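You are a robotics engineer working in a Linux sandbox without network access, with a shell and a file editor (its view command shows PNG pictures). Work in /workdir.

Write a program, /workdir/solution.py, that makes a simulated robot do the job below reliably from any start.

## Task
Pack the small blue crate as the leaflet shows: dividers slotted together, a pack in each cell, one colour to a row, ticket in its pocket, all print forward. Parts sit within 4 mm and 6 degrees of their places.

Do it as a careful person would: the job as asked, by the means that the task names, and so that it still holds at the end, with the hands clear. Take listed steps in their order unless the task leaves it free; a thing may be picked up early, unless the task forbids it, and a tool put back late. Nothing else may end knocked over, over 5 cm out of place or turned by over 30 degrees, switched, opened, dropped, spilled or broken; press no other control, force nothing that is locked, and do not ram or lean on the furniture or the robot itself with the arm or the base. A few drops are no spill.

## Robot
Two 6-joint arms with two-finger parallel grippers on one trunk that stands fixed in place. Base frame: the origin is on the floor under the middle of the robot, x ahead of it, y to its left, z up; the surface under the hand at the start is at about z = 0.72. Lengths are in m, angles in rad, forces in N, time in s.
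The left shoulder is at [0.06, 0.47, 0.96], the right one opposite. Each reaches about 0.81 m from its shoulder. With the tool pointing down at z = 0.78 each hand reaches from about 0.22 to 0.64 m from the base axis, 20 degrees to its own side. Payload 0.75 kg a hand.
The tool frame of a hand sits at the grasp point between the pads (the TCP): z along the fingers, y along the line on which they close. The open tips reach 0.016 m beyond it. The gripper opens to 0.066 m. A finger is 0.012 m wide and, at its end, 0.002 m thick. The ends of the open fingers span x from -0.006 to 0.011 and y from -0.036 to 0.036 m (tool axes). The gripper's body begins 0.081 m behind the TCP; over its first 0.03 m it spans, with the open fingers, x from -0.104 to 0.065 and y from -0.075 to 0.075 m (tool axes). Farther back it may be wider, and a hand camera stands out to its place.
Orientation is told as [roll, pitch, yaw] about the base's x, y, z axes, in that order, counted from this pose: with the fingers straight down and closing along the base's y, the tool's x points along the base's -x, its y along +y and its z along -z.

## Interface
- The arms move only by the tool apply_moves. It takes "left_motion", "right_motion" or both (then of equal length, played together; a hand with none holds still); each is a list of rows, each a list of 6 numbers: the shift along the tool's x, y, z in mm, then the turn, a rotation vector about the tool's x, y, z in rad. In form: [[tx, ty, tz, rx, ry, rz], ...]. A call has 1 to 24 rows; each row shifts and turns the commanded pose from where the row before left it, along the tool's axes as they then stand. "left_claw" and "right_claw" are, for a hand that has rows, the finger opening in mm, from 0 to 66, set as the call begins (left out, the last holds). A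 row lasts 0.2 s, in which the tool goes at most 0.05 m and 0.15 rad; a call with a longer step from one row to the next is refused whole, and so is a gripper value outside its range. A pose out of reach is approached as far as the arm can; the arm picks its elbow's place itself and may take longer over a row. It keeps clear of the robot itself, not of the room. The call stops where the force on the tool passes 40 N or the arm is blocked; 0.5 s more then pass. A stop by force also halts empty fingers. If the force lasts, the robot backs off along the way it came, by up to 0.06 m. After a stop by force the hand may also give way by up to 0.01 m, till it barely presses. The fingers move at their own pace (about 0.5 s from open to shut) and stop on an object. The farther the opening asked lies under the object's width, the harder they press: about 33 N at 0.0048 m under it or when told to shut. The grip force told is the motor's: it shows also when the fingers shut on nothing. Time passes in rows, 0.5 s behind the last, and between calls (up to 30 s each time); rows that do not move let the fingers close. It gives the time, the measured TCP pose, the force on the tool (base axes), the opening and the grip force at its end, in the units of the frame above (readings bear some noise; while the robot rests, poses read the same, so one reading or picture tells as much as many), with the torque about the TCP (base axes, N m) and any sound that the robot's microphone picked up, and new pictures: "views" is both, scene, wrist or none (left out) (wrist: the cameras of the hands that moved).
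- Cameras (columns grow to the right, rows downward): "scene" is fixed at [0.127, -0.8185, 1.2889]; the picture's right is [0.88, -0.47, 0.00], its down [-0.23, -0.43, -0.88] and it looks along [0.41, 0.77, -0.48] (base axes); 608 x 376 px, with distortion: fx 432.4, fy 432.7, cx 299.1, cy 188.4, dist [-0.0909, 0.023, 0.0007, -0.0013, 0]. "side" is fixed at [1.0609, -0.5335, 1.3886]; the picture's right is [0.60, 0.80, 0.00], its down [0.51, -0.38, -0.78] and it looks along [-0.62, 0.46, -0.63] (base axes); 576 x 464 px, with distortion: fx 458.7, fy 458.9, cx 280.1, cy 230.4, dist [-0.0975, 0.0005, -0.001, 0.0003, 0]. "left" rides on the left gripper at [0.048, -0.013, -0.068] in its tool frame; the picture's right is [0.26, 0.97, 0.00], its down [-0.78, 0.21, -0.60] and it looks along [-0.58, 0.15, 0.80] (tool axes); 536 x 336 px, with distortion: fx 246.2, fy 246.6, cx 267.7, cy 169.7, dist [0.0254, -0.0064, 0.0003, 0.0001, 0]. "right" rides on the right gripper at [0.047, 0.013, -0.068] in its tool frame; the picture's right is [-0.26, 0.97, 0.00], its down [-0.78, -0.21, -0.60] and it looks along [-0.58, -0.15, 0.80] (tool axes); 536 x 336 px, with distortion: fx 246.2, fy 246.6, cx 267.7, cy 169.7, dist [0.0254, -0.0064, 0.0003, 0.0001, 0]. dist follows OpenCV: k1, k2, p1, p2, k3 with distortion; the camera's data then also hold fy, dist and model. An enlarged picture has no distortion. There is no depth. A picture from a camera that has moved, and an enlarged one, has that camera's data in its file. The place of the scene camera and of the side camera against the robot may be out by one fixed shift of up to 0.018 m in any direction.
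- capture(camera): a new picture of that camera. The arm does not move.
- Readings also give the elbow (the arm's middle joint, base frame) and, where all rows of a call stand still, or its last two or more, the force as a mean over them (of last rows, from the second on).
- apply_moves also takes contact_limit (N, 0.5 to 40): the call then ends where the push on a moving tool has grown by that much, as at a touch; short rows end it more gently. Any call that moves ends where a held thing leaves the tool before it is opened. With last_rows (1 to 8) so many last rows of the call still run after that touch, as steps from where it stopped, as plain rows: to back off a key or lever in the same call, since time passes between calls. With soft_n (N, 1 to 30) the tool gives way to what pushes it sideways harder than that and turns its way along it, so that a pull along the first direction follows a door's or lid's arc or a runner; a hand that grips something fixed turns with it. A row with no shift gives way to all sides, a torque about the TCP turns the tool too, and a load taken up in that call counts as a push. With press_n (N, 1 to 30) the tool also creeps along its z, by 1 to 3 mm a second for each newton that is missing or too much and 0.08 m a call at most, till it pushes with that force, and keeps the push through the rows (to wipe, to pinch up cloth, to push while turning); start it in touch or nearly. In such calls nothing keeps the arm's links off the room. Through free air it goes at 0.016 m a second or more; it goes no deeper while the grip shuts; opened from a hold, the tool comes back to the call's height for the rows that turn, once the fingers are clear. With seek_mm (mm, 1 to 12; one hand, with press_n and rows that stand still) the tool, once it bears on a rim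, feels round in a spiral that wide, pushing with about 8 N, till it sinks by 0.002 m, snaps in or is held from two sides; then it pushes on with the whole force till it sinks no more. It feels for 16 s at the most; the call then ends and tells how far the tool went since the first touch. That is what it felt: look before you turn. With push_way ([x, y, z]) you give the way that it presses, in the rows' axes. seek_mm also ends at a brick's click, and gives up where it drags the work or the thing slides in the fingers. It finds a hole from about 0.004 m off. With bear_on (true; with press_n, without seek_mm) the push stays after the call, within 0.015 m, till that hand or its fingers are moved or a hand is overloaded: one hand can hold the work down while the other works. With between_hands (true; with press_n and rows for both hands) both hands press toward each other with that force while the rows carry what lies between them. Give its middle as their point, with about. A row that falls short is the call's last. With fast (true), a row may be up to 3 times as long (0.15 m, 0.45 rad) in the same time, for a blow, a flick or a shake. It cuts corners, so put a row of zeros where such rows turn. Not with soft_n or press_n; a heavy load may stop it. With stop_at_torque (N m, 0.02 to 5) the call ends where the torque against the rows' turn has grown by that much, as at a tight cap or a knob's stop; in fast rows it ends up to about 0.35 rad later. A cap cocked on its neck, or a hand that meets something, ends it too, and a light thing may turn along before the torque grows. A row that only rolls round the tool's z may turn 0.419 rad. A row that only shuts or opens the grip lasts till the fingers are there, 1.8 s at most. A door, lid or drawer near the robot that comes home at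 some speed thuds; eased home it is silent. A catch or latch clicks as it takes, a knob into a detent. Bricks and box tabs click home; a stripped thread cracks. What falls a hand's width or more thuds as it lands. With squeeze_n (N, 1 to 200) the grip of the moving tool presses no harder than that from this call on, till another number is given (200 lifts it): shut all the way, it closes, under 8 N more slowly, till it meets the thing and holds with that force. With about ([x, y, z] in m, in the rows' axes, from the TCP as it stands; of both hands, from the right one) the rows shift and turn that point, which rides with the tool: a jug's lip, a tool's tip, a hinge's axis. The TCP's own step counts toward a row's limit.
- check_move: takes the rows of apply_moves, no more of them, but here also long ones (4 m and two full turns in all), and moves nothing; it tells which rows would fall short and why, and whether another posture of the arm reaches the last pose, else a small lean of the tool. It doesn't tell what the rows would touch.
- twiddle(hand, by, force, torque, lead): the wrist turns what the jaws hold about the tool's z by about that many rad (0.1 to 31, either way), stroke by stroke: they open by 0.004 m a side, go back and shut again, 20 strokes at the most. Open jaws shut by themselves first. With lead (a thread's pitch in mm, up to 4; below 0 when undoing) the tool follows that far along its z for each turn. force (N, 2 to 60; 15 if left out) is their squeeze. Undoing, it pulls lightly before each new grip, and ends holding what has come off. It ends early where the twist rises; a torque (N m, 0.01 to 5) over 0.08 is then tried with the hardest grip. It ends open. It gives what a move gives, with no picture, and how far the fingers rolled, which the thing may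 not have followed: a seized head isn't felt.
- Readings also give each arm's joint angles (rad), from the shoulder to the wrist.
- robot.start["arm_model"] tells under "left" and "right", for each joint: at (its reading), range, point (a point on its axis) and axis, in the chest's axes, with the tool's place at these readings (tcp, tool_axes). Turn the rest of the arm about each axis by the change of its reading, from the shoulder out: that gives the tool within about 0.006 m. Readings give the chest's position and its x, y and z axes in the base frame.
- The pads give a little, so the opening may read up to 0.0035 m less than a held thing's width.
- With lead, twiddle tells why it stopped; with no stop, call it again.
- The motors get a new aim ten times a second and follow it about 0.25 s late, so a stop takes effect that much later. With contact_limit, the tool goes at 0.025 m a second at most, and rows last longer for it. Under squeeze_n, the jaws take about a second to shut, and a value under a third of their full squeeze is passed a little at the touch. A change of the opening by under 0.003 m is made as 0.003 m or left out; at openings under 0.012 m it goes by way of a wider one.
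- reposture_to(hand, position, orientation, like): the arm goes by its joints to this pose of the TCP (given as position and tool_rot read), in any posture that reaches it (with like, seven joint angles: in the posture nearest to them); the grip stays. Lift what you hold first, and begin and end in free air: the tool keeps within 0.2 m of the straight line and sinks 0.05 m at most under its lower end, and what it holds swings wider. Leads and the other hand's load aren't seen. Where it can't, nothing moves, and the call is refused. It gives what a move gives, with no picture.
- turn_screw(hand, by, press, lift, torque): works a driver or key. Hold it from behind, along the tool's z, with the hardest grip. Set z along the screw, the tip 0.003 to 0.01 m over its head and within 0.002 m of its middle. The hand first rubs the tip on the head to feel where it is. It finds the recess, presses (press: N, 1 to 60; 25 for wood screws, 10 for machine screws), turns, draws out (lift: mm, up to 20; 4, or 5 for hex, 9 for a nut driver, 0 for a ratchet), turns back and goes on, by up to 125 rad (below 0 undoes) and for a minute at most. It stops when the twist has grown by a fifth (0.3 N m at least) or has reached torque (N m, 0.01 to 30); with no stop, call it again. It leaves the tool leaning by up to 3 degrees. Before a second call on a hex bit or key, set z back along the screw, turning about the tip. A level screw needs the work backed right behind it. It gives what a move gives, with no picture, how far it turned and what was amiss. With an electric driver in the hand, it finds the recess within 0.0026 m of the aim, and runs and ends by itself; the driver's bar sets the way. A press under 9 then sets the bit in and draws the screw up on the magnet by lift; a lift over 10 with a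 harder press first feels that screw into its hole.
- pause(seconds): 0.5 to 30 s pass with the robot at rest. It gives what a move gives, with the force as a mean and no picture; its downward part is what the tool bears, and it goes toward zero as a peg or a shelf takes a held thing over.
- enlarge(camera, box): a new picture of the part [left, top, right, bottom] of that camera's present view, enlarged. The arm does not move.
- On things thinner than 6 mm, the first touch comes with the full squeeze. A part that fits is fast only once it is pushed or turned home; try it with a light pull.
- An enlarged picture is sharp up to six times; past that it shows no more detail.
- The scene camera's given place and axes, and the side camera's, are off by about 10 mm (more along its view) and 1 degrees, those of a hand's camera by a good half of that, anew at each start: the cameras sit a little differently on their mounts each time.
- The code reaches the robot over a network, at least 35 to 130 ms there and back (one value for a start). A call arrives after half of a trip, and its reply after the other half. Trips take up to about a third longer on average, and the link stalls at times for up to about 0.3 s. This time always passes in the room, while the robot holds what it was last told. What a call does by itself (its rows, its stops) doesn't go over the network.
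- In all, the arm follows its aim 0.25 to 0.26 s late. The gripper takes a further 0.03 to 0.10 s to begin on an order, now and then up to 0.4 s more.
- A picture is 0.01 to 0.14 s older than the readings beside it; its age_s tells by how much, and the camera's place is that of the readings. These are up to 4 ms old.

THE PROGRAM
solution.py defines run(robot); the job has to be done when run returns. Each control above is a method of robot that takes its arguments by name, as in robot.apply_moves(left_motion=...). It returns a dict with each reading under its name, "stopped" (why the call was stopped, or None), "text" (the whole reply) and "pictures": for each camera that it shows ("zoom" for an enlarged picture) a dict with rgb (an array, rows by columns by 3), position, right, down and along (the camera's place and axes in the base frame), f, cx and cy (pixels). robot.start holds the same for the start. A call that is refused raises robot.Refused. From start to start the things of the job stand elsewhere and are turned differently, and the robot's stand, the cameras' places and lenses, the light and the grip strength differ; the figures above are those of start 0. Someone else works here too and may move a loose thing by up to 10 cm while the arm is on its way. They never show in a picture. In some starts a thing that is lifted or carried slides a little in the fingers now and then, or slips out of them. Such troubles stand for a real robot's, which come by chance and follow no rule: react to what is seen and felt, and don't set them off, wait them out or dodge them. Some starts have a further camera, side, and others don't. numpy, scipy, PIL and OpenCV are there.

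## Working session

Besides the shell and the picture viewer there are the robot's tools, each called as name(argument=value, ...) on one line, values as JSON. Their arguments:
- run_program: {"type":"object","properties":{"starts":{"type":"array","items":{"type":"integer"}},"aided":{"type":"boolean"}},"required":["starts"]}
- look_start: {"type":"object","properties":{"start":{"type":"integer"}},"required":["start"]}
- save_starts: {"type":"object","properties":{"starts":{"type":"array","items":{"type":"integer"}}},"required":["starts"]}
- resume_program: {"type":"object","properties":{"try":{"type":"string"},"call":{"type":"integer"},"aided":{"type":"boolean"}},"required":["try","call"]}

Start 0 reads:
time_s: 0.0
left_position: [0.3715, 0.1916, 1.0036]
left_tool_rot: [0.01, 0.011, -0.001]
left_contact_force: [-0.6, -0.2, 0.9]
left_moment: [0.02, -0.03, -0.05]
left_grip_width: 0.066
left_grip_force: 0.1
left_joint angles: [0.73, 0.218, 0.0, 1.477, 0.0, 1.463, 0.728]
left_elbow: [0.152, 0.3883, 1.2402]
right_position: [0.2681, -0.1099, 1.0668]
right_tool_rot: [-0.011, 0.005, 0.0]
right_contact_force: [-0.5, -0.3, 0.4]
right_moment: [0.03, -0.03, -0.01]
right_grip_width: 0.066
right_grip_force: 0.1
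right_joint angles: [1.047, 0.204, 0.0, 1.283, 0.0, 1.667, 1.045]
right_elbow: [0.12, -0.3671, 1.242]
chest position: [-0.0, -0.0002, 0.9599]
chest axes: [[1.0, 0.0, 0.0], [0.0, 1.0, 0.0], [0.0, 0.0, 1.0]]
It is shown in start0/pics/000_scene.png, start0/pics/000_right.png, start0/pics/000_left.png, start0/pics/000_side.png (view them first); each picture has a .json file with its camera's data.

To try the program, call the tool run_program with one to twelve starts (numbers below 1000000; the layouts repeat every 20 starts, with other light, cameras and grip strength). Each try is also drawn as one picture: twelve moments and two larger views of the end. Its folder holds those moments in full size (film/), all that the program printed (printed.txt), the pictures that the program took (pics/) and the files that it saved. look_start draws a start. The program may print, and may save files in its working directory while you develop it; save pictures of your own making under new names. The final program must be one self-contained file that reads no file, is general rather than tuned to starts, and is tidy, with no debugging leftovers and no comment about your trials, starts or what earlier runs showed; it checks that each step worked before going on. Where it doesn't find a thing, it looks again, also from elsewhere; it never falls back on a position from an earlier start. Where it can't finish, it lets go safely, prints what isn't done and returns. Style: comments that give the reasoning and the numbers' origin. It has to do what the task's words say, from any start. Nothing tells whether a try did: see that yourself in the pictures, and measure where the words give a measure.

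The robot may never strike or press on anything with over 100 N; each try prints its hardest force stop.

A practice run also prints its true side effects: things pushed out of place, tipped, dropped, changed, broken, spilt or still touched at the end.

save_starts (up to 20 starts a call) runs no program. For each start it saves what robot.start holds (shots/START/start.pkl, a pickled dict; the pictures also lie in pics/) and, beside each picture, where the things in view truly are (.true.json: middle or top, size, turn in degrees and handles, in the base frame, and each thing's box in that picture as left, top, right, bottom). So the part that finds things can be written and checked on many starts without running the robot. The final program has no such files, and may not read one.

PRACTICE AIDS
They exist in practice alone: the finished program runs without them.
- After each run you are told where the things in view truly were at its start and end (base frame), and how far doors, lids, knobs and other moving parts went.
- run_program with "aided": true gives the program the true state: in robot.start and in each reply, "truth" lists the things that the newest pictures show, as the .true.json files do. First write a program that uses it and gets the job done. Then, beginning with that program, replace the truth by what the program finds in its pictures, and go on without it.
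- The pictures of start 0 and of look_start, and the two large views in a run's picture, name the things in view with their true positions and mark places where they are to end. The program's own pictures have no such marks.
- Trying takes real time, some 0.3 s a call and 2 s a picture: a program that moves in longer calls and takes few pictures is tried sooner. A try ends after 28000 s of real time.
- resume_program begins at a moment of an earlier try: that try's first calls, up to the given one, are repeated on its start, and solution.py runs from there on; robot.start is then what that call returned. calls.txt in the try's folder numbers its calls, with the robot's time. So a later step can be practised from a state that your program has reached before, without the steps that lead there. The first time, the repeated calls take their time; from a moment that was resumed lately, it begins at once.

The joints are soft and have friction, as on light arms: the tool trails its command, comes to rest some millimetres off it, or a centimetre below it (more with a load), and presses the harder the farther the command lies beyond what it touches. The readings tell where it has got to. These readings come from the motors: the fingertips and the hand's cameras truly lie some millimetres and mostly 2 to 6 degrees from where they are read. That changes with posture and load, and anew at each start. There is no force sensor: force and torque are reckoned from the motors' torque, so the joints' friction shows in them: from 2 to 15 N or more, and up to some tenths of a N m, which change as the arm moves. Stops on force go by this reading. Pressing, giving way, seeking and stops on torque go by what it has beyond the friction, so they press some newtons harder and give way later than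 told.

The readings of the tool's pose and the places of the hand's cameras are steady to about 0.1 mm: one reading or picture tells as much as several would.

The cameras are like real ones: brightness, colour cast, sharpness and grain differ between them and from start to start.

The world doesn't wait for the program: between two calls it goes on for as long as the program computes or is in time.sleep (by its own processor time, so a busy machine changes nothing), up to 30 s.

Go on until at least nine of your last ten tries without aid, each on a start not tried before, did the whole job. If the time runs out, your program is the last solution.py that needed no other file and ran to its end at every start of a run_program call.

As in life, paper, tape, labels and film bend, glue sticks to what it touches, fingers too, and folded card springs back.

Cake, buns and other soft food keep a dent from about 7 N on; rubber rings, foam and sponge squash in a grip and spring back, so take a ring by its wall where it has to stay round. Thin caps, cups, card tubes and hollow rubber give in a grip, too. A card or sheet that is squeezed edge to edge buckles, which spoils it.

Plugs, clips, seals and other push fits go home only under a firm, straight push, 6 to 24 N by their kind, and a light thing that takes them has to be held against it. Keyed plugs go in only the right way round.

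```bash
cd /workdir && ls -laR . | head -50 && cat start0/pics/*.json && nproc && free -g
```

```text
.:
total 16
drwxr-xr-x  4 agent agent 4096 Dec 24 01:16 .
drwxr-xr-x 22 root  root  4096 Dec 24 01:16 ..
drwxr-xr-x  2 agent agent 4096 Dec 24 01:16 pics
drwxr-xr-x  3 agent agent 4096 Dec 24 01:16 start0

./pics:
total 8
drwxr-xr-x 2 agent agent 4096 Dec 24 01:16 .
drwxr-xr-x 4 agent agent 4096 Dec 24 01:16 ..

./start0:
total 12
drwxr-xr-x 3 agent agent 4096 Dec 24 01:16 .
drwxr-xr-x 4 agent agent 4096 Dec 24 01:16 ..
drwxr-xr-x 2 agent agent 4096 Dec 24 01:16 pics

./start0/pics:
total 1408
drwxr-xr-x 2 agent agent   4096 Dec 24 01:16 .
drwxr-xr-x 3 agent agent   4096 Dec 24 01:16 ..
-rw-r--r-- 1 agent agent    274 Jan  1  1970 000_left.json
-rw-r--r-- 1 agent agent 281371 Jan  1  1970 000_left.png
-rw-r--r-- 1 agent agent    278 Jan  1  1970 000_right.json
-rw-r--r-- 1 agent agent 284992 Jan  1  1970 000_right.png
-rw-r--r-- 1 agent agent    274 Jan  1  1970 000_scene.json
-rw-r--r-- 1 agent agent 375150 Jan  1  1970 000_scene.png
-rw-r--r-- 1 agent agent    276 Jan  1  1970 000_side.json
-rw-r--r-- 1 agent agent 470111 Jan  1  1970 000_side.png
{"position": [0.3245, 0.1775, 1.0705], "right": [-0.2545, 0.967, 0.0128], "down": [0.7823, 0.1981, 0.5906], "along": [0.5685, 0.1603, -0.8069], "f": 246.2, "cx": 267.7, "cy": 169.7, "fy": 246.6, "dist": [0.0254, -0.0064, 0.0003, 0.0001, 0], "model": "radial", "age_s": 0.04}{"position": [0.2214, -0.096, 1.1352], "right": [0.2554, 0.9668, -0.0117], "down": [0.7799, -0.1988, 0.5936], "along": [0.5716, -0.1607, -0.8047], "f": 246.2, "cx": 267.7, "cy": 169.7, "fy": 246.6, "dist": [0.0254, -0.0064, 0.0003, 0.0001, 0], "model": "radial", "age_s": 0.033}{"position": [0.127, -0.8185, 1.2889], "right": [0.8827, -0.4699, 0.0], "down":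 [-0.2265, -0.4255, -0.8762], "along": [0.4117, 0.7734, -0.482], "f": 432.4, "cx": 299.1, "cy": 188.4, "fy": 432.7, "dist": [-0.0909, 0.023, 0.0007, -0.0013, 0], "model": "radial", "age_s": 0.02}{"position": [1.0609, -0.5335, 1.3886], "right": [0.5961, 0.8029, 0.0], "down": [0.5056, -0.3754, -0.7769], "along": [-0.6237, 0.4631, -0.6297], "f": 458.7, "cx": 280.1, "cy": 230.4, "fy": 458.9, "dist": [-0.0975, 0.0005, -0.001, 0.0003, 0], "model": "radial", "age_s": 0.025}2
               total        used        free      shared  buff/cache   available
Mem:               3           0           3           0           0           3
Swap:              0           0           0
```

View /workdir/start0/pics/000_scene.png

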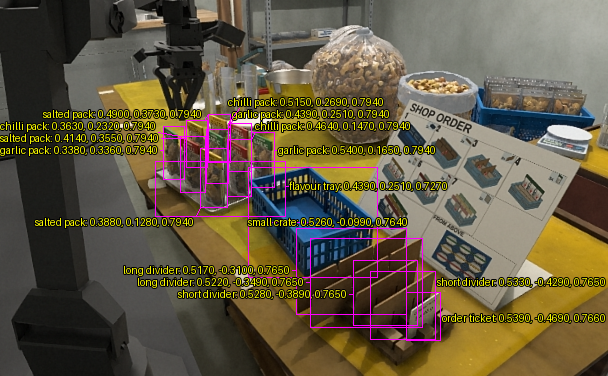

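View /workdir/start0/pics/000_right.png

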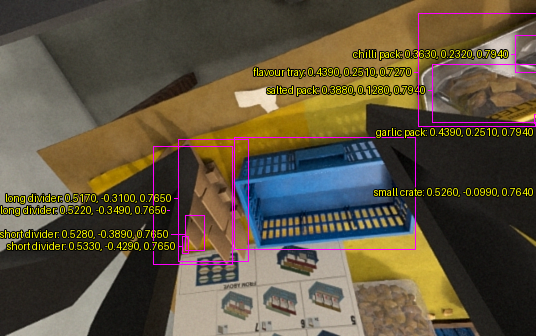

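View /workdir/start0/pics/000_left.png

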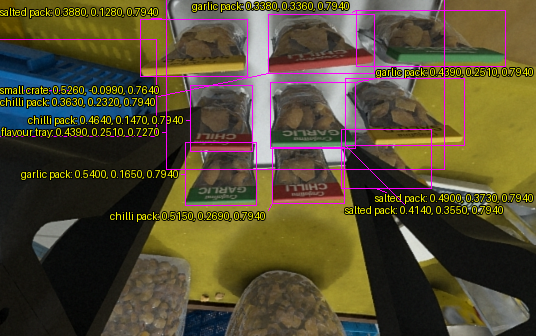

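View /workdir/start0/pics/000_side.png

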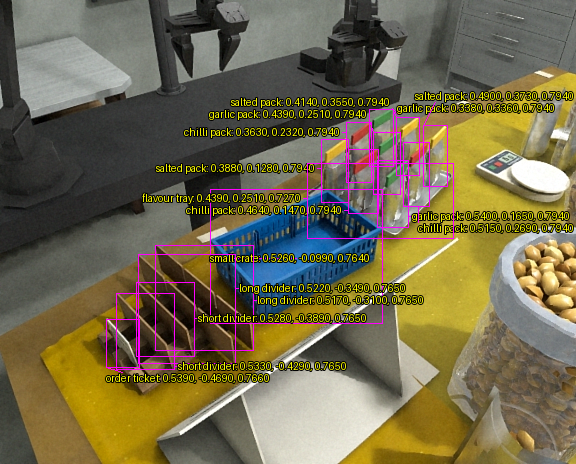

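save_starts(starts=[0,1,2,3,4,5,6,7,8,9,10,11,12,13,14,15,16,17,18,19])

```text
shots/0: start.pkl, pics/000_scene.true.json, pics/000_right.true.json, pics/000_left.true.json, pics/000_side.true.json
shots/1: start.pkl, pics/000_scene.true.json, pics/000_right.true.json, pics/000_left.true.json, pics/000_side.true.json
shots/2: start.pkl, pics/000_scene.true.json, pics/000_right.true.json, pics/000_left.true.json, pics/000_side.true.json
shots/3: start.pkl, pics/000_scene.true.json, pics/000_right.true.json, pics/000_left.true.json, pics/000_side.true.json
shots/4: start.pkl, pics/000_scene.true.json, pics/000_right.true.json, pics/000_left.true.json, pics/000_side.true.json
shots/5: start.pkl, pics/000_scene.true.json, pics/000_right.true.json, pics/000_left.true.json, pics/000_side.true.json
shots/6: start.pkl, pics/000_scene.true.json, pics/000_right.true.json, pics/000_left.true.json, pics/000_side.true.json
shots/7: start.pkl, pics/000_scene.true.json, pics/000_right.true.json, pics/000_left.true.json, pics/000_side.true.json
shots/8: start.pkl, pics/000_scene.true.json, pics/000_right.true.json, pics/000_left.true.json, pics/000_side.true.json
shots/9: start.pkl, pics/000_scene.true.json, pics/000_right.true.json, pics/000_left.true.json, pics/000_side.true.json
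shots/10: start.pkl, pics/000_scene.true.json, pics/000_right.true.json, pics/000_left.true.json, pics/000_side.true.json
shots/11: start.pkl, pics/000_scene.true.json, pics/000_right.true.json, pics/000_left.true.json, pics/000_side.true.json
shots/12: start.pkl, pics/000_scene.true.json, pics/000_right.true.json, pics/000_left.true.json, pics/000_side.true.json
shots/13: start.pkl, pics/000_scene.true.json, pics/000_right.true.json, pics/000_left.true.json, pics/000_side.true.json
shots/14: start.pkl, pics/000_scene.true.json, pics/000_right.true.json, pics/000_left.true.json, pics/000_side.true.json
shots/15: start.pkl, pics/000_scene.true.json, pics/000_right.true.json, pics/000_left.true.json, pics/000_side.true.json
shots/16: start.pkl, pics/000_scene.true.json, pics/000_right.true.json, pics/000_left.true.json, pics/000_side.true.json
shots/17: start.pkl, pics/000_scene.true.json, pics/000_right.true.json, pics/000_left.true.json, pics/000_side.true.json
shots/18: start.pkl, pics/000_scene.true.json, pics/000_right.true.json, pics/000_left.true.json, pics/000_side.true.json
shots/19: start.pkl, pics/000_scene.true.json, pics/000_right.true.json, pics/000_left.true.json, pics/000_side.true.json
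```

look_start(start=1)

```text
time_s: 0.0
left_position: [0.3809, 0.2544, 0.9787]
left_tool_rot: [0.005, 0.007, -0.002]
left_contact_force: [-0.3, -0.7, -0.2]
left_moment: [0.01, 0.02, 0.0]
left_grip_width: 0.0659
left_grip_force: 0.0
left_joint angles: [0.592, 0.127, 0.0, 1.684, 0.0, 1.34, 0.59]
left_elbow: [0.1409, 0.416, 1.25]
right_position: [0.3423, -0.0896, 1.0128]
right_tool_rot: [-0.009, 0.009, 0.0]
right_contact_force: [0.8, -0.4, 1.2]
right_moment: [-0.05, -0.02, 0.01]
right_grip_width: 0.0659
right_grip_force: 0.1
right_joint angles: [0.932, 0.419, 0.0, 1.143, 0.002, 1.593, 0.93]
right_elbow: [0.1649, -0.3282, 1.2102]
chest position: [0.0001, -0.0001, 0.96]
chest axes: [[1.0, 0.0, 0.0], [0.0, 1.0, 0.0], [0.0, 0.0, 1.0]]
pictures: runs/002_start1/pics/000_scene.png, runs/002_start1/pics/000_right.png, runs/002_start1/pics/000_left.png, runs/002_start1/pics/000_side.png
```

```bash
cd /workdir && ls -R shots/0 && cat shots/0/pics/000_scene.true.json && python3 -c "
import pickle
d=pickle.load(open('shots/0/start.pkl','rb'))
for k,v in d.items():
    if k=='pictures':
        for c,p in v.items(): print(c,{a:(b if a!='rgb' else b.shape) for a,b in p.items()})
    else: print(k,repr(v))
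"; python3 --version; pip list 2>/dev/null
```

```text
shots/0:
pics
start.pkl

shots/0/pics:
000_left.json
000_left.png
000_left.true.json
000_right.json
000_right.png
000_right.true.json
000_scene.json
000_scene.png
000_scene.true.json
000_side.json
000_side.png
000_side.true.json
{"time_s": 0.0, "things": [{"name": "small crate", "centre": [0.526, -0.099, 0.764], "size": [0.292, 0.178, 0.088], "yaw": -92.0, "tilt": 0, "foot_top_z": [0.72, 0.808], "box": [248, 167, 377, 277]}, {"name": "long divider", "centre": [0.517, -0.31, 0.765], "size": [0.274, 0.003, 0.07], "yaw": 8.0, "tilt": 0, "foot_top_z": [0.73, 0.8], "box": [296, 228, 406, 314]}, {"name": "short divider", "centre": [0.528, -0.389, 0.765], "size": [0.151, 0.003, 0.07], "yaw": 8.0, "tilt": 0, "foot_top_z": [0.73, 0.8], "box": [353, 260, 417, 325]}, {"name": "long divider", "centre": [0.522, -0.349, 0.765], "size": [0.274, 0.003, 0.07], "yaw": 8.0, "tilt": 0, "foot_top_z": [0.73, 0.8], "box": [310, 238, 422, 327]}, {"name": "short divider", "centre": [0.533, -0.429, 0.765], "size": [0.151, 0.003, 0.07], "yaw": 8.0, "tilt": 0, "foot_top_z": [0.73, 0.8], "box": [370, 271, 435, 339]}, {"name": "order ticket", "centre": [0.539, -0.469, 0.766], "size": [0.068, 0.002, 0.072], "yaw": 8.0, "tilt": 1, "foot_top_z": [0.73, 0.802], "box": [406, 292, 440, 340]}, {"name": "garlic pack", "centre": [0.439, 0.251, 0.794], "size": [0.087, 0.042, 0.136], "yaw": -78.0, "tilt": 0, "foot_top_z": [0.726, 0.862], "box": [206, 129, 228, 183]}, {"name": "garlic pack", "centre": [0.54, 0.165, 0.794], "size": [0.087, 0.042, 0.136], "yaw": -76.0, "tilt": 0, "foot_top_z": [0.726, 0.862], "box": [251, 132, 274, 187]}, {"name": "garlic pack", "centre": [0.338, 0.336, 0.794], "size": [0.087, 0.042, 0.136], "yaw": -79.0, "tilt": 0, "foot_top_z":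 [0.726, 0.862], "box": [163, 126, 184, 179]}, {"name": "salted pack", "centre": [0.49, 0.373, 0.794], "size": [0.087, 0.042, 0.136], "yaw": -73.0, "tilt": 0, "foot_top_z": [0.726, 0.862], "box": [208, 114, 230, 162]}, {"name": "salted pack", "centre": [0.388, 0.128, 0.794], "size": [0.087, 0.042, 0.136], "yaw": -75.0, "tilt": 0, "foot_top_z": [0.726, 0.862], "box": [200, 148, 227, 207]}, {"name": "salted pack", "centre": [0.414, 0.355, 0.794], "size": [0.087, 0.042, 0.136], "yaw": -76.0, "tilt": 0, "foot_top_z": [0.726, 0.862], "box": [186, 120, 207, 167]}, {"name": "chilli pack", "centre": [0.363, 0.232, 0.794], "size": [0.087, 0.042, 0.136], "yaw": -73.0, "tilt": 0, "foot_top_z": [0.726, 0.862], "box": [180, 136, 205, 192]}, {"name": "chilli pack", "centre": [0.464, 0.147, 0.794], "size": [0.087, 0.042, 0.136], "yaw": -79.0, "tilt": 0, "foot_top_z": [0.726, 0.862], "box": [227, 139, 251, 196]}, {"name": "chilli pack", "centre": [0.515, 0.269, 0.794], "size": [0.087, 0.042, 0.136], "yaw": -75.0, "tilt": 0, "foot_top_z": [0.726, 0.862], "box": [228, 123, 251, 171]}, {"name": "flavour tray", "centre": [0.439, 0.251, 0.727], "size": [0.32, 0.25, 0.015], "yaw": -76.0, "tilt": 0, "foot_top_z": [0.72, 0.735], "box": [155, 161, 285, 216]}]}stopped None
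text 'time_s: 0.0\nleft_position: [0.3715, 0.1916, 1.0036]\nleft_tool_rot: [0.01, 0.011, -0.001]\nleft_contact_force: [-0.6, -0.2, 0.9]\nleft_moment: [0.02, -0.03, -0.05]\nleft_grip_width: 0.066\nleft_grip_force: 0.1\nleft_joint angles: [0.73, 0.218, 0.0, 1.477, 0.0, 1.463, 0.728]\nleft_elbow: [0.152, 0.3883, 1.2402]\nright_position: [0.2681, -0.1099, 1.0668]\nright_tool_rot: [-0.011, 0.005, 0.0]\nright_contact_force: [-0.5, -0.3, 0.4]\nright_moment: [0.03, -0.03, -0.01]\nright_grip_width: 0.066\nright_grip_force: 0.1\nright_joint angles: [1.047, 0.204, 0.0, 1.283, 0.0, 1.667, 1.045]\nright_elbow: [0.12, -0.3671, 1.242]\nchest position: [-0.0, -0.0002, 0.9599]\nchest axes: [[1.0, 0.0, 0.0], [0.0, 1.0, 0.0], [0.0, 0.0, 1.0]]'
time_s 0.0
left_position [0.3715, 0.1916, 1.0036]
left_tool_rot [0.01, 0.011, -0.001]
left_contact_force [-0.6, -0.2, 0.9]
left_moment [0.02, -0.03, -0.05]
left_grip_width 0.066
left_grip_force 0.1
left_joint angles [0.73, 0.218, 0.0, 1.477, 0.0, 1.463, 0.728]
left_elbow [0.152, 0.3883, 1.2402]
right_position [0.2681, -0.1099, 1.0668]
right_tool_rot [-0.011, 0.005, 0.0]
right_contact_force [-0.5, -0.3, 0.4]
right_moment [0.03, -0.03, -0.01]
right_grip_width 0.066
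right_grip_force 0.1
right_joint angles [1.047, 0.204, 0.0, 1.283, 0.0, 1.667, 1.045]
right_elbow [0.12, -0.3671, 1.242]
chest position [-0.0, -0.0002, 0.9599]
chest axes [[1.0, 0.0, 0.0], [0.0, 1.0, 0.0], [0.0, 0.0, 1.0]]
scene {'position': array([ 0.127 , -0.8185,  1.2889]), 'right': array([ 0.8827, -0.4699,  0.    ]), 'down': array([-0.2265, -0.4255, -0.8762]), 'along': array([ 0.4117,  0.7734, -0.482 ]), 'f': 432.4, 'cx': 299.1, 'cy': 188.4, 'fy': 432.7, 'dist': array([-0.0909,  0.023 ,  0.0007, -0.0013,  0.    ]), 'model': 'radial', 'age_s': 0.02, 'rgb': (376, 608, 3)}
right {'position': array([ 0.2214, -0.096 ,  1.1352]), 'right': array([ 0.2554,  0.9668, -0.0117]), 'down': array([ 0.7799, -0.1988,  0.5936]), 'along': array([ 0.5716, -0.1607, -0.8047]), 'f': 246.2, 'cx': 267.7, 'cy': 169.7, 'fy': 246.6, 'dist': array([ 0.0254, -0.0064,  0.0003,  0.0001,  0.    ]), 'model': 'radial', 'age_s': 0.033, 'rgb': (336, 536, 3)}
left {'position': array([0.3245, 0.1775, 1.0705]), 'right': array([-0.2545,  0.967 ,  0.0128]), 'down': array([0.7823, 0.1981, 0.5906]), 'along': array([ 0.5685,  0.1603, -0.8069]), 'f': 246.2, 'cx': 267.7, 'cy': 169.7, 'fy': 246.6, 'dist': array([ 0.0254, -0.0064,  0.0003,  0.0001,  0.    ]), 'model': 'radial', 'age_s': 0.04, 'rgb': (336, 536, 3)}
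side {'position': array([ 1.0609, -0.5335,  1.3886]), 'right': array([0.5961, 0.8029, 0.    ]), 'down': array([ 0.5056, -0.3754, -0.7769]), 'along': array([-0.6237,  0.4631, -0.6297]), 'f': 458.7, 'cx': 280.1, 'cy': 230.4, 'fy': 458.9, 'dist': array([-0.0975,  0.0005, -0.001 ,  0.0003,  0.    ]), 'model': 'radial', 'age_s': 0.025, 'rgb': (464, 576, 3)}
arm_model {'left': {'at': [0.72937, 0.21799, 0.0, 1.47602, -0.00017, 1.46224, 0.7271], 'range': [[-3.05433, 3.05433], [-1.81514, 1.22173], [0.0, 0.0], [0.03491, 3.10669], [-3.05433, 3.05433], [-1.8326, 2.19911], [-3.05433, 3.05433]], 'point': [[0.06, 0.47, -0.048], [0.06, 0.47, 0.0], [0.06, 0.47, 0.0], [0.1517, 0.388, 0.28], [0.2997, 0.2557, 0.2555], [0.3737, 0.1896, 0.2432], [0.3726, 0.1906, 0.1384]], 'axis': [[0.0, 0.0, -1.0], [0.6665, 0.7455, 0.0], [0.0, 0.0, 0.0], [0.6665, 0.7455, 0.0], [-0.7399, 0.6614, 0.1228], [0.6665, 0.7455, 0.0001], [0.0108, -0.0099, 0.9999]], 'slides': [False, False, False, False, False, False, False], 'tcp': [0.3716, 0.1916, 0.0434], 'tool_axes': [[-0.9999, 0.0015, 0.0101], [0.0016, 1.0, 0.0099], [-0.01, 0.0099, -0.9999]]}, 'right': {'at': [1.04667, 0.2049, 0.0, 1.28264, 0.00052, 1.66644, 1.04545], 'range': [[-3.05433, 3.05433], [-1.81514, 1.22173], [0.0, 0.0], [0.03491, 3.10669], [-3.05433, 3.05433], [-1.8326, 2.19911], [-3.05433, 3.05433]], 'point': [[0.06, -0.47, -0.0481], [0.06, -0.47, 0.0], [0.06, -0.47, 0.0], [0.1197, -0.3667, 0.2816], [0.2195, -0.1941, 0.2982], [0.2694, -0.1078, 0.3065], [0.2687, -0.1089, 0.2018]], 'axis': [[0.0, 0.0, 1.0], [-0.8657, 0.5005, 0.0], [0.0, 0.0, 0.0], [-0.8657, 0.5005, 0.0], [0.4988, 0.8627, 0.0831], [-0.8657, 0.5005, 0.0005], [-0.0066, -0.0106, -0.9999]], 'slides': [False, False, False, False, False, False, False], 'tcp': [0.2681, -0.11, 0.1068], 'tool_axes':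 [[-1.0, -0.0003, 0.0059], [-0.0004, 0.9999, -0.0106], [-0.0059, -0.0106, -0.9999]]}}
Python 3.13.15
```

View /workdir/runs/002_start1/pics/000_scene.png

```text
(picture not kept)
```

```bash
cd /workdir && mkdir -p tools v && cat > tools/tab.py <<'E'
import json,glob,pickle,numpy as np,sys
for s in range(20):
    th={}
    for f in glob.glob(f'shots/{s}/pics/*.true.json'):
        for t in json.load(open(f))['things']:
            th[(t['name'],tuple(t['centre']))]=t
    d=pickle.load(open(f'shots/{s}/start.pkl','rb'))
    print('==',s,list(d['pictures']),d['pictures']['scene']['position'],d['left_position'],d['right_position'],d['chest position'], d['arm_model']['left']['point'][0])
    for k,t in sorted(th.items()):
        if 'pack' in k[0]: continue
        print('   ',t['name'],t['centre'],t['size'],t['yaw'],t['foot_top_z'], {a:b for a,b in t.items() if a not in('name','centre','size','yaw','tilt','foot_top_z','box')})
    print('    packs',[(t['name'][0],t['yaw']) for k,t in sorted(th.items()) if 'pack' in k[0]], set(tuple(t['size']) for k,t in th.items() if 'pack' in k[0]))
E
python3 tools/tab.py; python3 -c "
import numpy,scipy,cv2,PIL;print(numpy.__version__,scipy.__version__,cv2.__version__,PIL.__version__)
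import importlib
for m in ['matplotlib','sklearn','torch','numba','mujoco','skimage']:
    try: importlib.import_module(m);print(m,'ok')
    except Exception as e: print(m,'no')
"; which gcc g++ cc
```

```text
== 0 ['scene', 'right', 'left', 'side'] [ 0.127  -0.8185  1.2889] [0.3715, 0.1916, 1.0036] [0.2681, -0.1099, 1.0668] [-0.0, -0.0002, 0.9599] [0.06, 0.47, -0.048]
    flavour tray [0.439, 0.251, 0.727] [0.32, 0.25, 0.015] -76.0 [0.72, 0.735] {}
    long divider [0.517, -0.31, 0.765] [0.274, 0.003, 0.07] 8.0 [0.73, 0.8] {}
    long divider [0.522, -0.349, 0.765] [0.274, 0.003, 0.07] 8.0 [0.73, 0.8] {}
    order ticket [0.539, -0.469, 0.766] [0.068, 0.002, 0.072] 8.0 [0.73, 0.802] {}
    short divider [0.528, -0.389, 0.765] [0.151, 0.003, 0.07] 8.0 [0.73, 0.8] {}
    short divider [0.533, -0.429, 0.765] [0.151, 0.003, 0.07] 8.0 [0.73, 0.8] {}
    small crate [0.526, -0.099, 0.764] [0.292, 0.178, 0.088] -92.0 [0.72, 0.808] {}
    packs [('c', -73.0), ('c', -79.0), ('c', -75.0), ('g', -79.0), ('g', -78.0), ('g', -76.0), ('s', -75.0), ('s', -76.0), ('s', -73.0)] {(0.087, 0.042, 0.136)}
== 1 ['scene', 'right', 'left', 'side'] [-0.2536 -0.9903  1.423 ] [0.3809, 0.2544, 0.9787] [0.3423, -0.0896, 1.0128] [0.0001, -0.0001, 0.96] [0.06, 0.47, -0.048]
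    flavour tray [0.396, 0.26, 0.727] [0.32, 0.25, 0.015] -81.0 [0.72, 0.735] {}
    long divider [0.453, -0.311, 0.765] [0.274, 0.003, 0.07] 19.0 [0.73, 0.8] {}
    long divider [0.467, -0.349, 0.765] [0.274, 0.003, 0.07] 19.0 [0.73, 0.8] {}
    order ticket [0.507, -0.463, 0.766] [0.068, 0.002, 0.072] 19.0 [0.73, 0.802] {}
    short divider [0.48, -0.387, 0.765] [0.151, 0.003, 0.07] 19.0 [0.73, 0.8] {}
    short divider [0.493, -0.424, 0.765] [0.151, 0.003, 0.07] 19.0 [0.73, 0.8] {}
    small crate [0.419, -0.106, 0.764] [0.292, 0.178, 0.088] -9.0 [0.72, 0.808] {}
    packs [('c', -78.0), ('c', -84.0), ('c', -79.0), ('g', -84.0), ('g', -82.0), ('g', -81.0), ('s', -79.0), ('s', -81.0), ('s', -78.0)] {(0.087, 0.042, 0.136)}
== 2 ['scene', 'right', 'left', 'side'] [ 0.2372 -0.8713  1.1157] [0.4408, 0.3564, 0.9798] [0.3457, -0.0729, 0.9764] [-0.0, -0.0, 0.9601] [0.06, 0.47, -0.048]
    flavour tray [0.394, 0.276, 0.727] [0.32, 0.25, 0.015] -83.0 [0.72, 0.735] {}
    long divider [0.465, -0.267, 0.765] [0.274, 0.003, 0.07] 9.0 [0.73, 0.8] {}
    long divider [0.471, -0.307, 0.765] [0.274, 0.003, 0.07] 9.0 [0.73, 0.8] {}
    order ticket [0.49, -0.426, 0.766] [0.068, 0.002, 0.072] 9.0 [0.73, 0.802] {}
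    short divider [0.477, -0.346, 0.765] [0.151, 0.003, 0.07] 9.0 [0.73, 0.8] {}
    short divider [0.483, -0.386, 0.765] [0.151, 0.003, 0.07] 9.0 [0.73, 0.8] {}
    small crate [0.424, -0.075, 0.764] [0.292, 0.178, 0.088] -25.0 [0.72, 0.808] {}
    packs [('c', -80.0), ('c', -86.0), ('c', -82.0), ('g', -86.0), ('g', -85.0), ('g', -83.0), ('s', -82.0), ('s', -83.0), ('s', -80.0)] {(0.087, 0.042, 0.136)}
== 3 ['scene', 'right', 'left', 'side'] [0.0742 0.8886 1.2542] [0.402, 0.4137, 1.0584] [0.3537, -0.0083, 0.9545] [-0.0001, 0.0001, 0.9598] [0.06, 0.47, -0.048]
    flavour tray [0.481, 0.4, 0.727] [0.32, 0.25, 0.015] -72.0 [0.72, 0.735] {}
    long divider [0.526, -0.178, 0.765] [0.274, 0.003, 0.07] 5.0 [0.73, 0.8] {}
    long divider [0.529, -0.218, 0.765] [0.274, 0.003, 0.07] 5.0 [0.73, 0.8] {}
    order ticket [0.539, -0.338, 0.766] [0.068, 0.002, 0.072] 5.0 [0.73, 0.802] {}
    short divider [0.532, -0.258, 0.765] [0.151, 0.003, 0.07] 5.0 [0.73, 0.8] {}
    short divider [0.536, -0.297, 0.765] [0.151, 0.003, 0.07] 5.0 [0.73, 0.8] {}
    small crate [0.553, 0.045, 0.764] [0.292, 0.178, 0.088] -83.0 [0.72, 0.808] {}
    packs [('c', -69.0), ('c', -75.0), ('c', -70.0), ('g', -75.0), ('g', -73.0), ('g', -72.0), ('s', -70.0), ('s', -72.0), ('s', -69.0)] {(0.087, 0.042, 0.136)}
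== 4 ['scene', 'right', 'left', 'side'] [ 0.1711 -0.9125  1.2079] [0.3597, 0.2146, 1.0674] [0.3286, -0.1312, 0.99] [-0.0001, -0.0001, 0.9599] [0.06, 0.47, -0.0481]
    flavour tray [0.392, 0.241, 0.727] [0.32, 0.25, 0.015] -82.0 [0.72, 0.735] {}
    long divider [0.44, -0.358, 0.765] [0.274, 0.003, 0.07] -2.0 [0.73, 0.8] {}
    long divider [0.442, -0.318, 0.765] [0.274, 0.003, 0.07] -2.0 [0.73, 0.8] {}
    order ticket [0.435, -0.479, 0.766] [0.068, 0.002, 0.072] -2.0 [0.73, 0.802] {}
    short divider [0.437, -0.438, 0.765] [0.151, 0.003, 0.07] -2.0 [0.73, 0.8] {}
    short divider [0.438, -0.398, 0.765] [0.151, 0.003, 0.07] -2.0 [0.73, 0.8] {}
    small crate [0.428, -0.103, 0.764] [0.292, 0.178, 0.088] -86.0 [0.72, 0.808] {}
    packs [('c', -79.0), ('c', -85.0), ('c', -80.0), ('g', -85.0), ('g', -83.0), ('g', -82.0), ('s', -80.0), ('s', -82.0), ('s', -79.0)] {(0.087, 0.042, 0.136)}
== 5 ['scene', 'right', 'left', 'side'] [ 0.302  -1.0155  1.0845] [0.3213, 0.1497, 1.0322] [0.3274, -0.1353, 1.0426] [0.0001, -0.0001, 0.9602] [0.06, 0.47, -0.048]
    flavour tray [0.438, 0.184, 0.727] [0.32, 0.25, 0.015] -80.0 [0.72, 0.735] {}
    long divider [0.506, -0.405, 0.765] [0.274, 0.003, 0.07] -8.0 [0.73, 0.8] {}
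    long divider [0.512, -0.365, 0.765] [0.274, 0.003, 0.07] -8.0 [0.73, 0.8] {}
    order ticket [0.489, -0.524, 0.766] [0.068, 0.002, 0.072] -8.0 [0.73, 0.802] {}
    short divider [0.494, -0.484, 0.765] [0.151, 0.003, 0.07] -8.0 [0.73, 0.8] {}
    short divider [0.5, -0.444, 0.765] [0.151, 0.003, 0.07] -8.0 [0.73, 0.8] {}
    small crate [0.471, -0.201, 0.764] [0.292, 0.178, 0.088] 4.0 [0.72, 0.808] {}
    packs [('c', -77.0), ('c', -83.0), ('c', -79.0), ('g', -83.0), ('g', -82.0), ('g', -80.0), ('s', -79.0), ('s', -80.0), ('s', -77.0)] {(0.087, 0.042, 0.136)}
== 6 ['scene', 'right', 'left', 'side'] [ 0.2034 -0.8357  1.0884] [0.414, 0.4145, 1.028] [0.2891, -0.0103, 0.9972] [0.0001, 0.0, 0.96] [0.06, 0.47, -0.0481]
    flavour tray [0.344, 0.326, 0.727] [0.32, 0.25, 0.015] -83.0 [0.72, 0.735] {}
    long divider [0.375, -0.233, 0.765] [0.274, 0.003, 0.07] 7.0 [0.73, 0.8] {}
    long divider [0.38, -0.273, 0.765] [0.274, 0.003, 0.07] 7.0 [0.73, 0.8] {}
    order ticket [0.395, -0.393, 0.766] [0.068, 0.002, 0.072] 7.0 [0.73, 0.802] {}
    short divider [0.385, -0.313, 0.765] [0.151, 0.003, 0.07] 7.0 [0.73, 0.8] {}
    short divider [0.389, -0.352, 0.765] [0.151, 0.003, 0.07] 7.0 [0.73, 0.8] {}
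    small crate [0.413, -0.009, 0.764] [0.292, 0.178, 0.088] -86.0 [0.72, 0.808] {}
    packs [('c', -80.0), ('c', -86.0), ('c', -82.0), ('g', -86.0), ('g', -85.0), ('g', -83.0), ('s', -82.0), ('s', -83.0), ('s', -80.0)] {(0.087, 0.042, 0.136)}
== 7 ['scene', 'right', 'left', 'side'] [ 0.1151 -0.9179  1.1303] [0.3576, 0.2164, 1.0362] [0.3347, -0.116, 1.0153] [-0.0, -0.0001, 0.96] [0.06, 0.47, -0.0481]
    flavour tray [0.392, 0.239, 0.727] [0.32, 0.25, 0.015] -82.0 [0.72, 0.735] {}
    long divider [0.434, -0.322, 0.765] [0.274, 0.003, 0.07] 6.0 [0.73, 0.8] {}
    long divider [0.439, -0.362, 0.765] [0.274, 0.003, 0.07] 6.0 [0.73, 0.8] {}
    order ticket [0.452, -0.482, 0.766] [0.068, 0.002, 0.072] 6.0 [0.73, 0.802] {}
    short divider [0.443, -0.402, 0.765] [0.151, 0.003, 0.07] 6.0 [0.73, 0.8] {}
    short divider [0.448, -0.441, 0.765] [0.151, 0.003, 0.07] 6.0 [0.73, 0.8] {}
    small crate [0.414, -0.116, 0.764] [0.292, 0.178, 0.088] 18.0 [0.72, 0.808] {}
    packs [('c', -79.0), ('c', -85.0), ('c', -81.0), ('g', -85.0), ('g', -84.0), ('g', -82.0), ('s', -81.0), ('s', -82.0), ('s', -79.0)] {(0.087, 0.042, 0.136)}
== 8 ['scene', 'right', 'left', 'side'] [ 0.239  -0.9183  1.2215] [0.3122, 0.1683, 1.0607] [0.3293, -0.1309, 1.0222] [0.0001, 0.0001, 0.9599] [0.06, 0.47, -0.048]
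    flavour tray [0.393, 0.237, 0.727] [0.32, 0.25, 0.015] -81.0 [0.72, 0.735] {}
    long divider [0.447, -0.364, 0.765] [0.274, 0.003, 0.07] -2.0 [0.73, 0.8] {}
    long divider [0.448, -0.324, 0.765] [0.274, 0.003, 0.07] -2.0 [0.73, 0.8] {}
    order ticket [0.442, -0.485, 0.766] [0.068, 0.002, 0.072] -2.0 [0.73, 0.802] {}
    short divider [0.443, -0.444, 0.765] [0.151, 0.003, 0.07] -2.0 [0.73, 0.8] {}
    short divider [0.445, -0.404, 0.765] [0.151, 0.003, 0.07] -2.0 [0.73, 0.8] {}
    small crate [0.469, -0.1, 0.764] [0.292, 0.178, 0.088] -89.0 [0.72, 0.808] {}
    packs [('c', -78.0), ('c', -84.0), ('c', -80.0), ('g', -84.0), ('g', -83.0), ('g', -81.0), ('s', -80.0), ('s', -81.0), ('s', -78.0)] {(0.087, 0.042, 0.136)}
== 9 ['scene', 'right', 'left', 'side'] [ 0.2831 -0.9133  1.2787] [0.3778, 0.1793, 1.0127] [0.3377, -0.107, 1.0294] [0.0, 0.0001, 0.9599] [0.06, 0.47, -0.0481]
    flavour tray [0.344, 0.226, 0.727] [0.32, 0.25, 0.015] -83.0 [0.72, 0.735] {}
    long divider [0.374, -0.327, 0.765] [0.274, 0.003, 0.07] 5.0 [0.73, 0.8] {}
    long divider [0.378, -0.366, 0.765] [0.274, 0.003, 0.07] 5.0 [0.73, 0.8] {}
    order ticket [0.389, -0.487, 0.766] [0.068, 0.002, 0.072] 5.0 [0.73, 0.802] {}
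    short divider [0.381, -0.406, 0.765] [0.151, 0.003, 0.07] 5.0 [0.73, 0.8] {}
    short divider [0.385, -0.446, 0.765] [0.151, 0.003, 0.07] 5.0 [0.73, 0.8] {}
    small crate [0.381, -0.146, 0.764] [0.292, 0.178, 0.088] 166.0 [0.72, 0.808] {}
    packs [('c', -80.0), ('c', -86.0), ('c', -82.0), ('g', -86.0), ('g', -85.0), ('g', -83.0), ('s', -82.0), ('s', -83.0), ('s', -80.0)] {(0.087, 0.042, 0.136)}
== 10 ['scene', 'right', 'left', 'side'] [ 0.2402 -0.7553  1.1944] [0.3305, 0.4125, 0.9975] [0.354, 0.001, 0.9549] [-0.0001, -0.0002, 0.96] [0.06, 0.47, -0.048]
    flavour tray [0.347, 0.413, 0.727] [0.32, 0.25, 0.015] -78.0 [0.72, 0.735] {}
    long divider [0.384, -0.172, 0.765] [0.274, 0.003, 0.07] 13.0 [0.73, 0.8] {}
    long divider [0.393, -0.211, 0.765] [0.274, 0.003, 0.07] 13.0 [0.73, 0.8] {}
    order ticket [0.42, -0.328, 0.766] [0.068, 0.002, 0.072] 13.0 [0.73, 0.802] {}
    short divider [0.402, -0.25, 0.765] [0.151, 0.003, 0.07] 13.0 [0.73, 0.8] {}
    short divider [0.411, -0.289, 0.765] [0.151, 0.003, 0.07] 13.0 [0.73, 0.8] {}
    small crate [0.381, 0.025, 0.764] [0.292, 0.178, 0.088] 16.0 [0.72, 0.808] {}
    packs [('c', -75.0), ('c', -81.0), ('c', -77.0), ('g', -81.0), ('g', -80.0), ('g', -78.0), ('s', -77.0), ('s', -78.0), ('s', -75.0)] {(0.087, 0.042, 0.136)}
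== 11 ['scene', 'right', 'left', 'side'] [ 0.1138 -0.7412  1.1846] [0.3064, 0.3267, 1.0238] [0.3523, -0.0304, 0.9758] [0.0001, 0.0, 0.9601] [0.06, 0.47, -0.048]
    flavour tray [0.438, 0.385, 0.727] [0.32, 0.25, 0.015] -82.0 [0.72, 0.735] {}
    long divider [0.491, -0.177, 0.765] [0.274, 0.003, 0.07] 14.0 [0.73, 0.8] {}
    long divider [0.501, -0.215, 0.765] [0.274, 0.003, 0.07] 14.0 [0.73, 0.8] {}
    order ticket [0.531, -0.332, 0.766] [0.068, 0.002, 0.072] 14.0 [0.73, 0.802] {}
    short divider [0.511, -0.254, 0.765] [0.151, 0.003, 0.07] 14.0 [0.73, 0.8] {}
    short divider [0.521, -0.293, 0.765] [0.151, 0.003, 0.07] 14.0 [0.73, 0.8] {}
    small crate [0.469, 0.04, 0.764] [0.292, 0.178, 0.088] -82.0 [0.72, 0.808] {}
    packs [('c', -79.0), ('c', -85.0), ('c', -80.0), ('g', -85.0), ('g', -83.0), ('g', -82.0), ('s', -80.0), ('s', -82.0), ('s', -79.0)] {(0.087, 0.042, 0.136)}
== 12 ['scene', 'right', 'left', 'side'] [ 0.2068 -0.8154  1.2559] [0.4231, 0.2985, 1.0144] [0.3534, -0.0101, 0.9558] [-0.0, -0.0, 0.9601] [0.06, 0.47, -0.048]
    flavour tray [0.336, 0.302, 0.727] [0.32, 0.25, 0.015] -74.0 [0.72, 0.735] {}
    long divider [0.365, -0.272, 0.765] [0.274, 0.003, 0.07] 10.0 [0.73, 0.8] {}
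    long divider [0.371, -0.312, 0.765] [0.274, 0.003, 0.07] 10.0 [0.73, 0.8] {}
    order ticket [0.391, -0.431, 0.766] [0.068, 0.002, 0.072] 10.0 [0.73, 0.802] {}
    short divider [0.378, -0.351, 0.765] [0.151, 0.003, 0.07] 10.0 [0.73, 0.8] {}
    short divider [0.384, -0.39, 0.765] [0.151, 0.003, 0.07] 10.0 [0.73, 0.8] {}
    small crate [0.348, -0.026, 0.764] [0.292, 0.178, 0.088] -174.0 [0.72, 0.808] {}
    packs [('c', -71.0), ('c', -77.0), ('c', -73.0), ('g', -77.0), ('g', -76.0), ('g', -74.0), ('s', -73.0), ('s', -74.0), ('s', -71.0)] {(0.087, 0.042, 0.136)}
== 13 ['scene', 'right', 'left', 'side'] [ 0.1646 -0.8718  1.1786] [0.3583, 0.2642, 1.0696] [0.3512, -0.0443, 1.0098] [-0.0001, 0.0002, 0.9601] [0.06, 0.47, -0.048]
    flavour tray [0.397, 0.309, 0.727] [0.32, 0.25, 0.015] -80.0 [0.72, 0.735] {}
    long divider [0.457, -0.276, 0.765] [0.274, 0.003, 0.07] 1.0 [0.73, 0.8] {}
    long divider [0.458, -0.316, 0.765] [0.274, 0.003, 0.07] 1.0 [0.73, 0.8] {}
    order ticket [0.46, -0.437, 0.766] [0.068, 0.002, 0.072] 1.0 [0.73, 0.802] {}
    short divider [0.459, -0.396, 0.765] [0.151, 0.003, 0.07] 1.0 [0.73, 0.8] {}
    short divider [0.459, -0.356, 0.765] [0.151, 0.003, 0.07] 1.0 [0.73, 0.8] {}
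    small crate [0.418, -0.087, 0.764] [0.292, 0.178, 0.088] -163.0 [0.72, 0.808] {}
    packs [('c', -77.0), ('c', -83.0), ('c', -78.0), ('g', -83.0), ('g', -81.0), ('g', -80.0), ('s', -78.0), ('s', -80.0), ('s', -77.0)] {(0.087, 0.042, 0.136)}
== 14 ['scene', 'right', 'left', 'side'] [ 0.0639 -0.8466  1.2232] [0.3942, 0.2868, 1.0187] [0.2816, -0.0694, 1.0809] [0.0, -0.0, 0.9599] [0.06, 0.47, -0.048]
    flavour tray [0.344, 0.276, 0.727] [0.32, 0.25, 0.015] -83.0 [0.72, 0.735] {}
    long divider [0.385, -0.273, 0.765] [0.274, 0.003, 0.07] 7.0 [0.73, 0.8] {}
    long divider [0.39, -0.313, 0.765] [0.274, 0.003, 0.07] 7.0 [0.73, 0.8] {}
    order ticket [0.405, -0.432, 0.766] [0.068, 0.002, 0.072] 7.0 [0.73, 0.802] {}
    short divider [0.395, -0.352, 0.765] [0.151, 0.003, 0.07] 7.0 [0.73, 0.8] {}
    short divider [0.4, -0.392, 0.765] [0.151, 0.003, 0.07] 7.0 [0.73, 0.8] {}
    small crate [0.403, -0.053, 0.764] [0.292, 0.178, 0.088] -85.0 [0.72, 0.808] {}
    packs [('c', -80.0), ('c', -86.0), ('c', -82.0), ('g', -86.0), ('g', -85.0), ('g', -83.0), ('s', -82.0), ('s', -83.0), ('s', -80.0)] {(0.087, 0.042, 0.136)}
== 15 ['scene', 'right', 'left', 'side'] [ 0.1597 -0.8557  1.1807] [0.393, 0.3027, 1.0016] [0.2803, -0.0744, 1.0704] [-0.0001, 0.0001, 0.9599] [0.06, 0.47, -0.0481]
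    flavour tray [0.394, 0.276, 0.727] [0.32, 0.25, 0.015] -83.0 [0.72, 0.735] {}
    long divider [0.419, -0.28, 0.765] [0.274, 0.003, 0.07] 6.0 [0.73, 0.8] {}
    long divider [0.423, -0.32, 0.765] [0.274, 0.003, 0.07] 6.0 [0.73, 0.8] {}
    order ticket [0.435, -0.44, 0.766] [0.068, 0.002, 0.072] 6.0 [0.73, 0.802] {}
    short divider [0.427, -0.36, 0.765] [0.151, 0.003, 0.07] 6.0 [0.73, 0.8] {}
    short divider [0.431, -0.4, 0.765] [0.151, 0.003, 0.07] 6.0 [0.73, 0.8] {}
    small crate [0.446, -0.06, 0.764] [0.292, 0.178, 0.088] 177.0 [0.72, 0.808] {}
    packs [('c', -80.0), ('c', -86.0), ('c', -82.0), ('g', -86.0), ('g', -85.0), ('g', -83.0), ('s', -82.0), ('s', -83.0), ('s', -80.0)] {(0.087, 0.042, 0.136)}
== 16 ['scene', 'right', 'left', 'side'] [0.0187 0.8248 1.2956] [0.4144, 0.4109, 1.0733] [0.2883, -0.0326, 1.0091] [-0.0001, 0.0, 0.96] [0.06, 0.47, -0.048]
    flavour tray [0.343, 0.329, 0.727] [0.32, 0.25, 0.015] -83.0 [0.72, 0.735] {}
    long divider [0.387, -0.26, 0.765] [0.274, 0.003, 0.07] -1.0 [0.73, 0.8] {}
    long divider [0.387, -0.22, 0.765] [0.274, 0.003, 0.07] -1.0 [0.73, 0.8] {}
    order ticket [0.384, -0.38, 0.766] [0.068, 0.002, 0.072] -1.0 [0.73, 0.802] {}
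    short divider [0.385, -0.34, 0.765] [0.151, 0.003, 0.07] -1.0 [0.73, 0.8] {}
    short divider [0.386, -0.3, 0.765] [0.151, 0.003, 0.07] -1.0 [0.73, 0.8] {}
    small crate [0.361, -0.01, 0.764] [0.292, 0.178, 0.088] -83.0 [0.72, 0.808] {}
    packs [('c', -80.0), ('c', -86.0), ('c', -81.0), ('g', -86.0), ('g', -84.0), ('g', -83.0), ('s', -81.0), ('s', -83.0), ('s', -80.0)] {(0.087, 0.042, 0.136)}
== 17 ['scene', 'right', 'left', 'side'] [ 0.2121 -0.941   1.0759] [0.3837, 0.233, 1.0024] [0.3288, -0.1321, 0.9871] [0.0001, -0.0003, 0.9598] [0.06, 0.47, -0.0481]
    flavour tray [0.343, 0.248, 0.727] [0.32, 0.25, 0.015] -80.0 [0.72, 0.735] {}
    long divider [0.411, -0.311, 0.765] [0.274, 0.003, 0.07] 4.0 [0.73, 0.8] {}
    long divider [0.414, -0.351, 0.765] [0.274, 0.003, 0.07] 4.0 [0.73, 0.8] {}
    order ticket [0.423, -0.472, 0.766] [0.068, 0.002, 0.072] 4.0 [0.73, 0.802] {}
    short divider [0.417, -0.391, 0.765] [0.151, 0.003, 0.07] 4.0 [0.73, 0.8] {}
    short divider [0.42, -0.431, 0.765] [0.151, 0.003, 0.07] 4.0 [0.73, 0.8] {}
    small crate [0.364, -0.132, 0.764] [0.292, 0.178, 0.088] -7.0 [0.72, 0.808] {}
    packs [('c', -77.0), ('c', -83.0), ('c', -79.0), ('g', -83.0), ('g', -82.0), ('g', -80.0), ('s', -79.0), ('s', -80.0), ('s', -77.0)] {(0.087, 0.042, 0.136)}
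== 18 ['scene', 'right', 'left', 'side'] [ 0.2679 -0.7972  1.2638] [0.4178, 0.3969, 1.0709] [0.2895, -0.0073, 0.9887] [0.0001, -0.0, 0.9599] [0.06, 0.47, -0.0481]
    flavour tray [0.394, 0.326, 0.727] [0.32, 0.25, 0.015] -83.0 [0.72, 0.735] {}
    long divider [0.446, -0.267, 0.765] [0.274, 0.003, 0.07] -11.0 [0.73, 0.8] {}
    long divider [0.454, -0.228, 0.765] [0.274, 0.003, 0.07] -11.0 [0.73, 0.8] {}
    order ticket [0.423, -0.386, 0.766] [0.068, 0.002, 0.072] -11.0 [0.73, 0.802] {}
    short divider [0.431, -0.346, 0.765] [0.151, 0.003, 0.07] -11.0 [0.73, 0.8] {}
    short divider [0.439, -0.307, 0.765] [0.151, 0.003, 0.07] -11.0 [0.73, 0.8] {}
    small crate [0.409, 0.029, 0.764] [0.292, 0.178, 0.088] 8.0 [0.72, 0.808] {}
    packs [('c', -80.0), ('c', -91.0), ('c', -82.0), ('g', -86.0), ('g', -85.0), ('g', -83.0), ('s', -82.0), ('s', -83.0), ('s', -80.0)] {(0.087, 0.042, 0.136)}
== 19 ['scene', 'right', 'left', 'side'] [ 0.2893 -0.8213  1.1474] [0.3699, 0.3957, 1.0509] [0.353, -0.0128, 0.9548] [-0.0, 0.0, 0.9599] [0.06, 0.47, -0.048]
    flavour tray [0.399, 0.399, 0.727] [0.32, 0.25, 0.015] -77.0 [0.72, 0.735] {}
    long divider [0.426, -0.169, 0.765] [0.274, 0.003, 0.07] 3.0 [0.73, 0.8] {}
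    long divider [0.428, -0.209, 0.765] [0.274, 0.003, 0.07] 3.0 [0.73, 0.8] {}
    order ticket [0.434, -0.33, 0.766] [0.068, 0.002, 0.072] 3.0 [0.73, 0.802] {}
    short divider [0.43, -0.249, 0.765] [0.151, 0.003, 0.07] 3.0 [0.73, 0.8] {}
    short divider [0.432, -0.289, 0.765] [0.151, 0.003, 0.07] 3.0 [0.73, 0.8] {}
    small crate [0.424, 0.014, 0.764] [0.292, 0.178, 0.088] -177.0 [0.72, 0.808] {}
    packs [('c', -74.0), ('c', -80.0), ('c', -75.0), ('g', -80.0), ('g', -78.0), ('g', -77.0), ('s', -75.0), ('s', -77.0), ('s', -74.0)] {(0.087, 0.042, 0.136)}
2.3.5 1.16.1 4.12.0 12.3.0
matplotlib no
sklearn no
torch no
numba no
mujoco ok
skimage nowhich: no gcc in (/usr/local/sbin:/usr/local/bin:/usr/sbin:/usr/bin:/sbin:/bin)
which: no g++ in (/usr/local/sbin:/usr/local/bin:/usr/sbin:/usr/bin:/sbin:/bin)
which: no cc in (/usr/local/sbin:/usr/local/bin:/usr/sbin:/usr/bin:/sbin:/bin)
```

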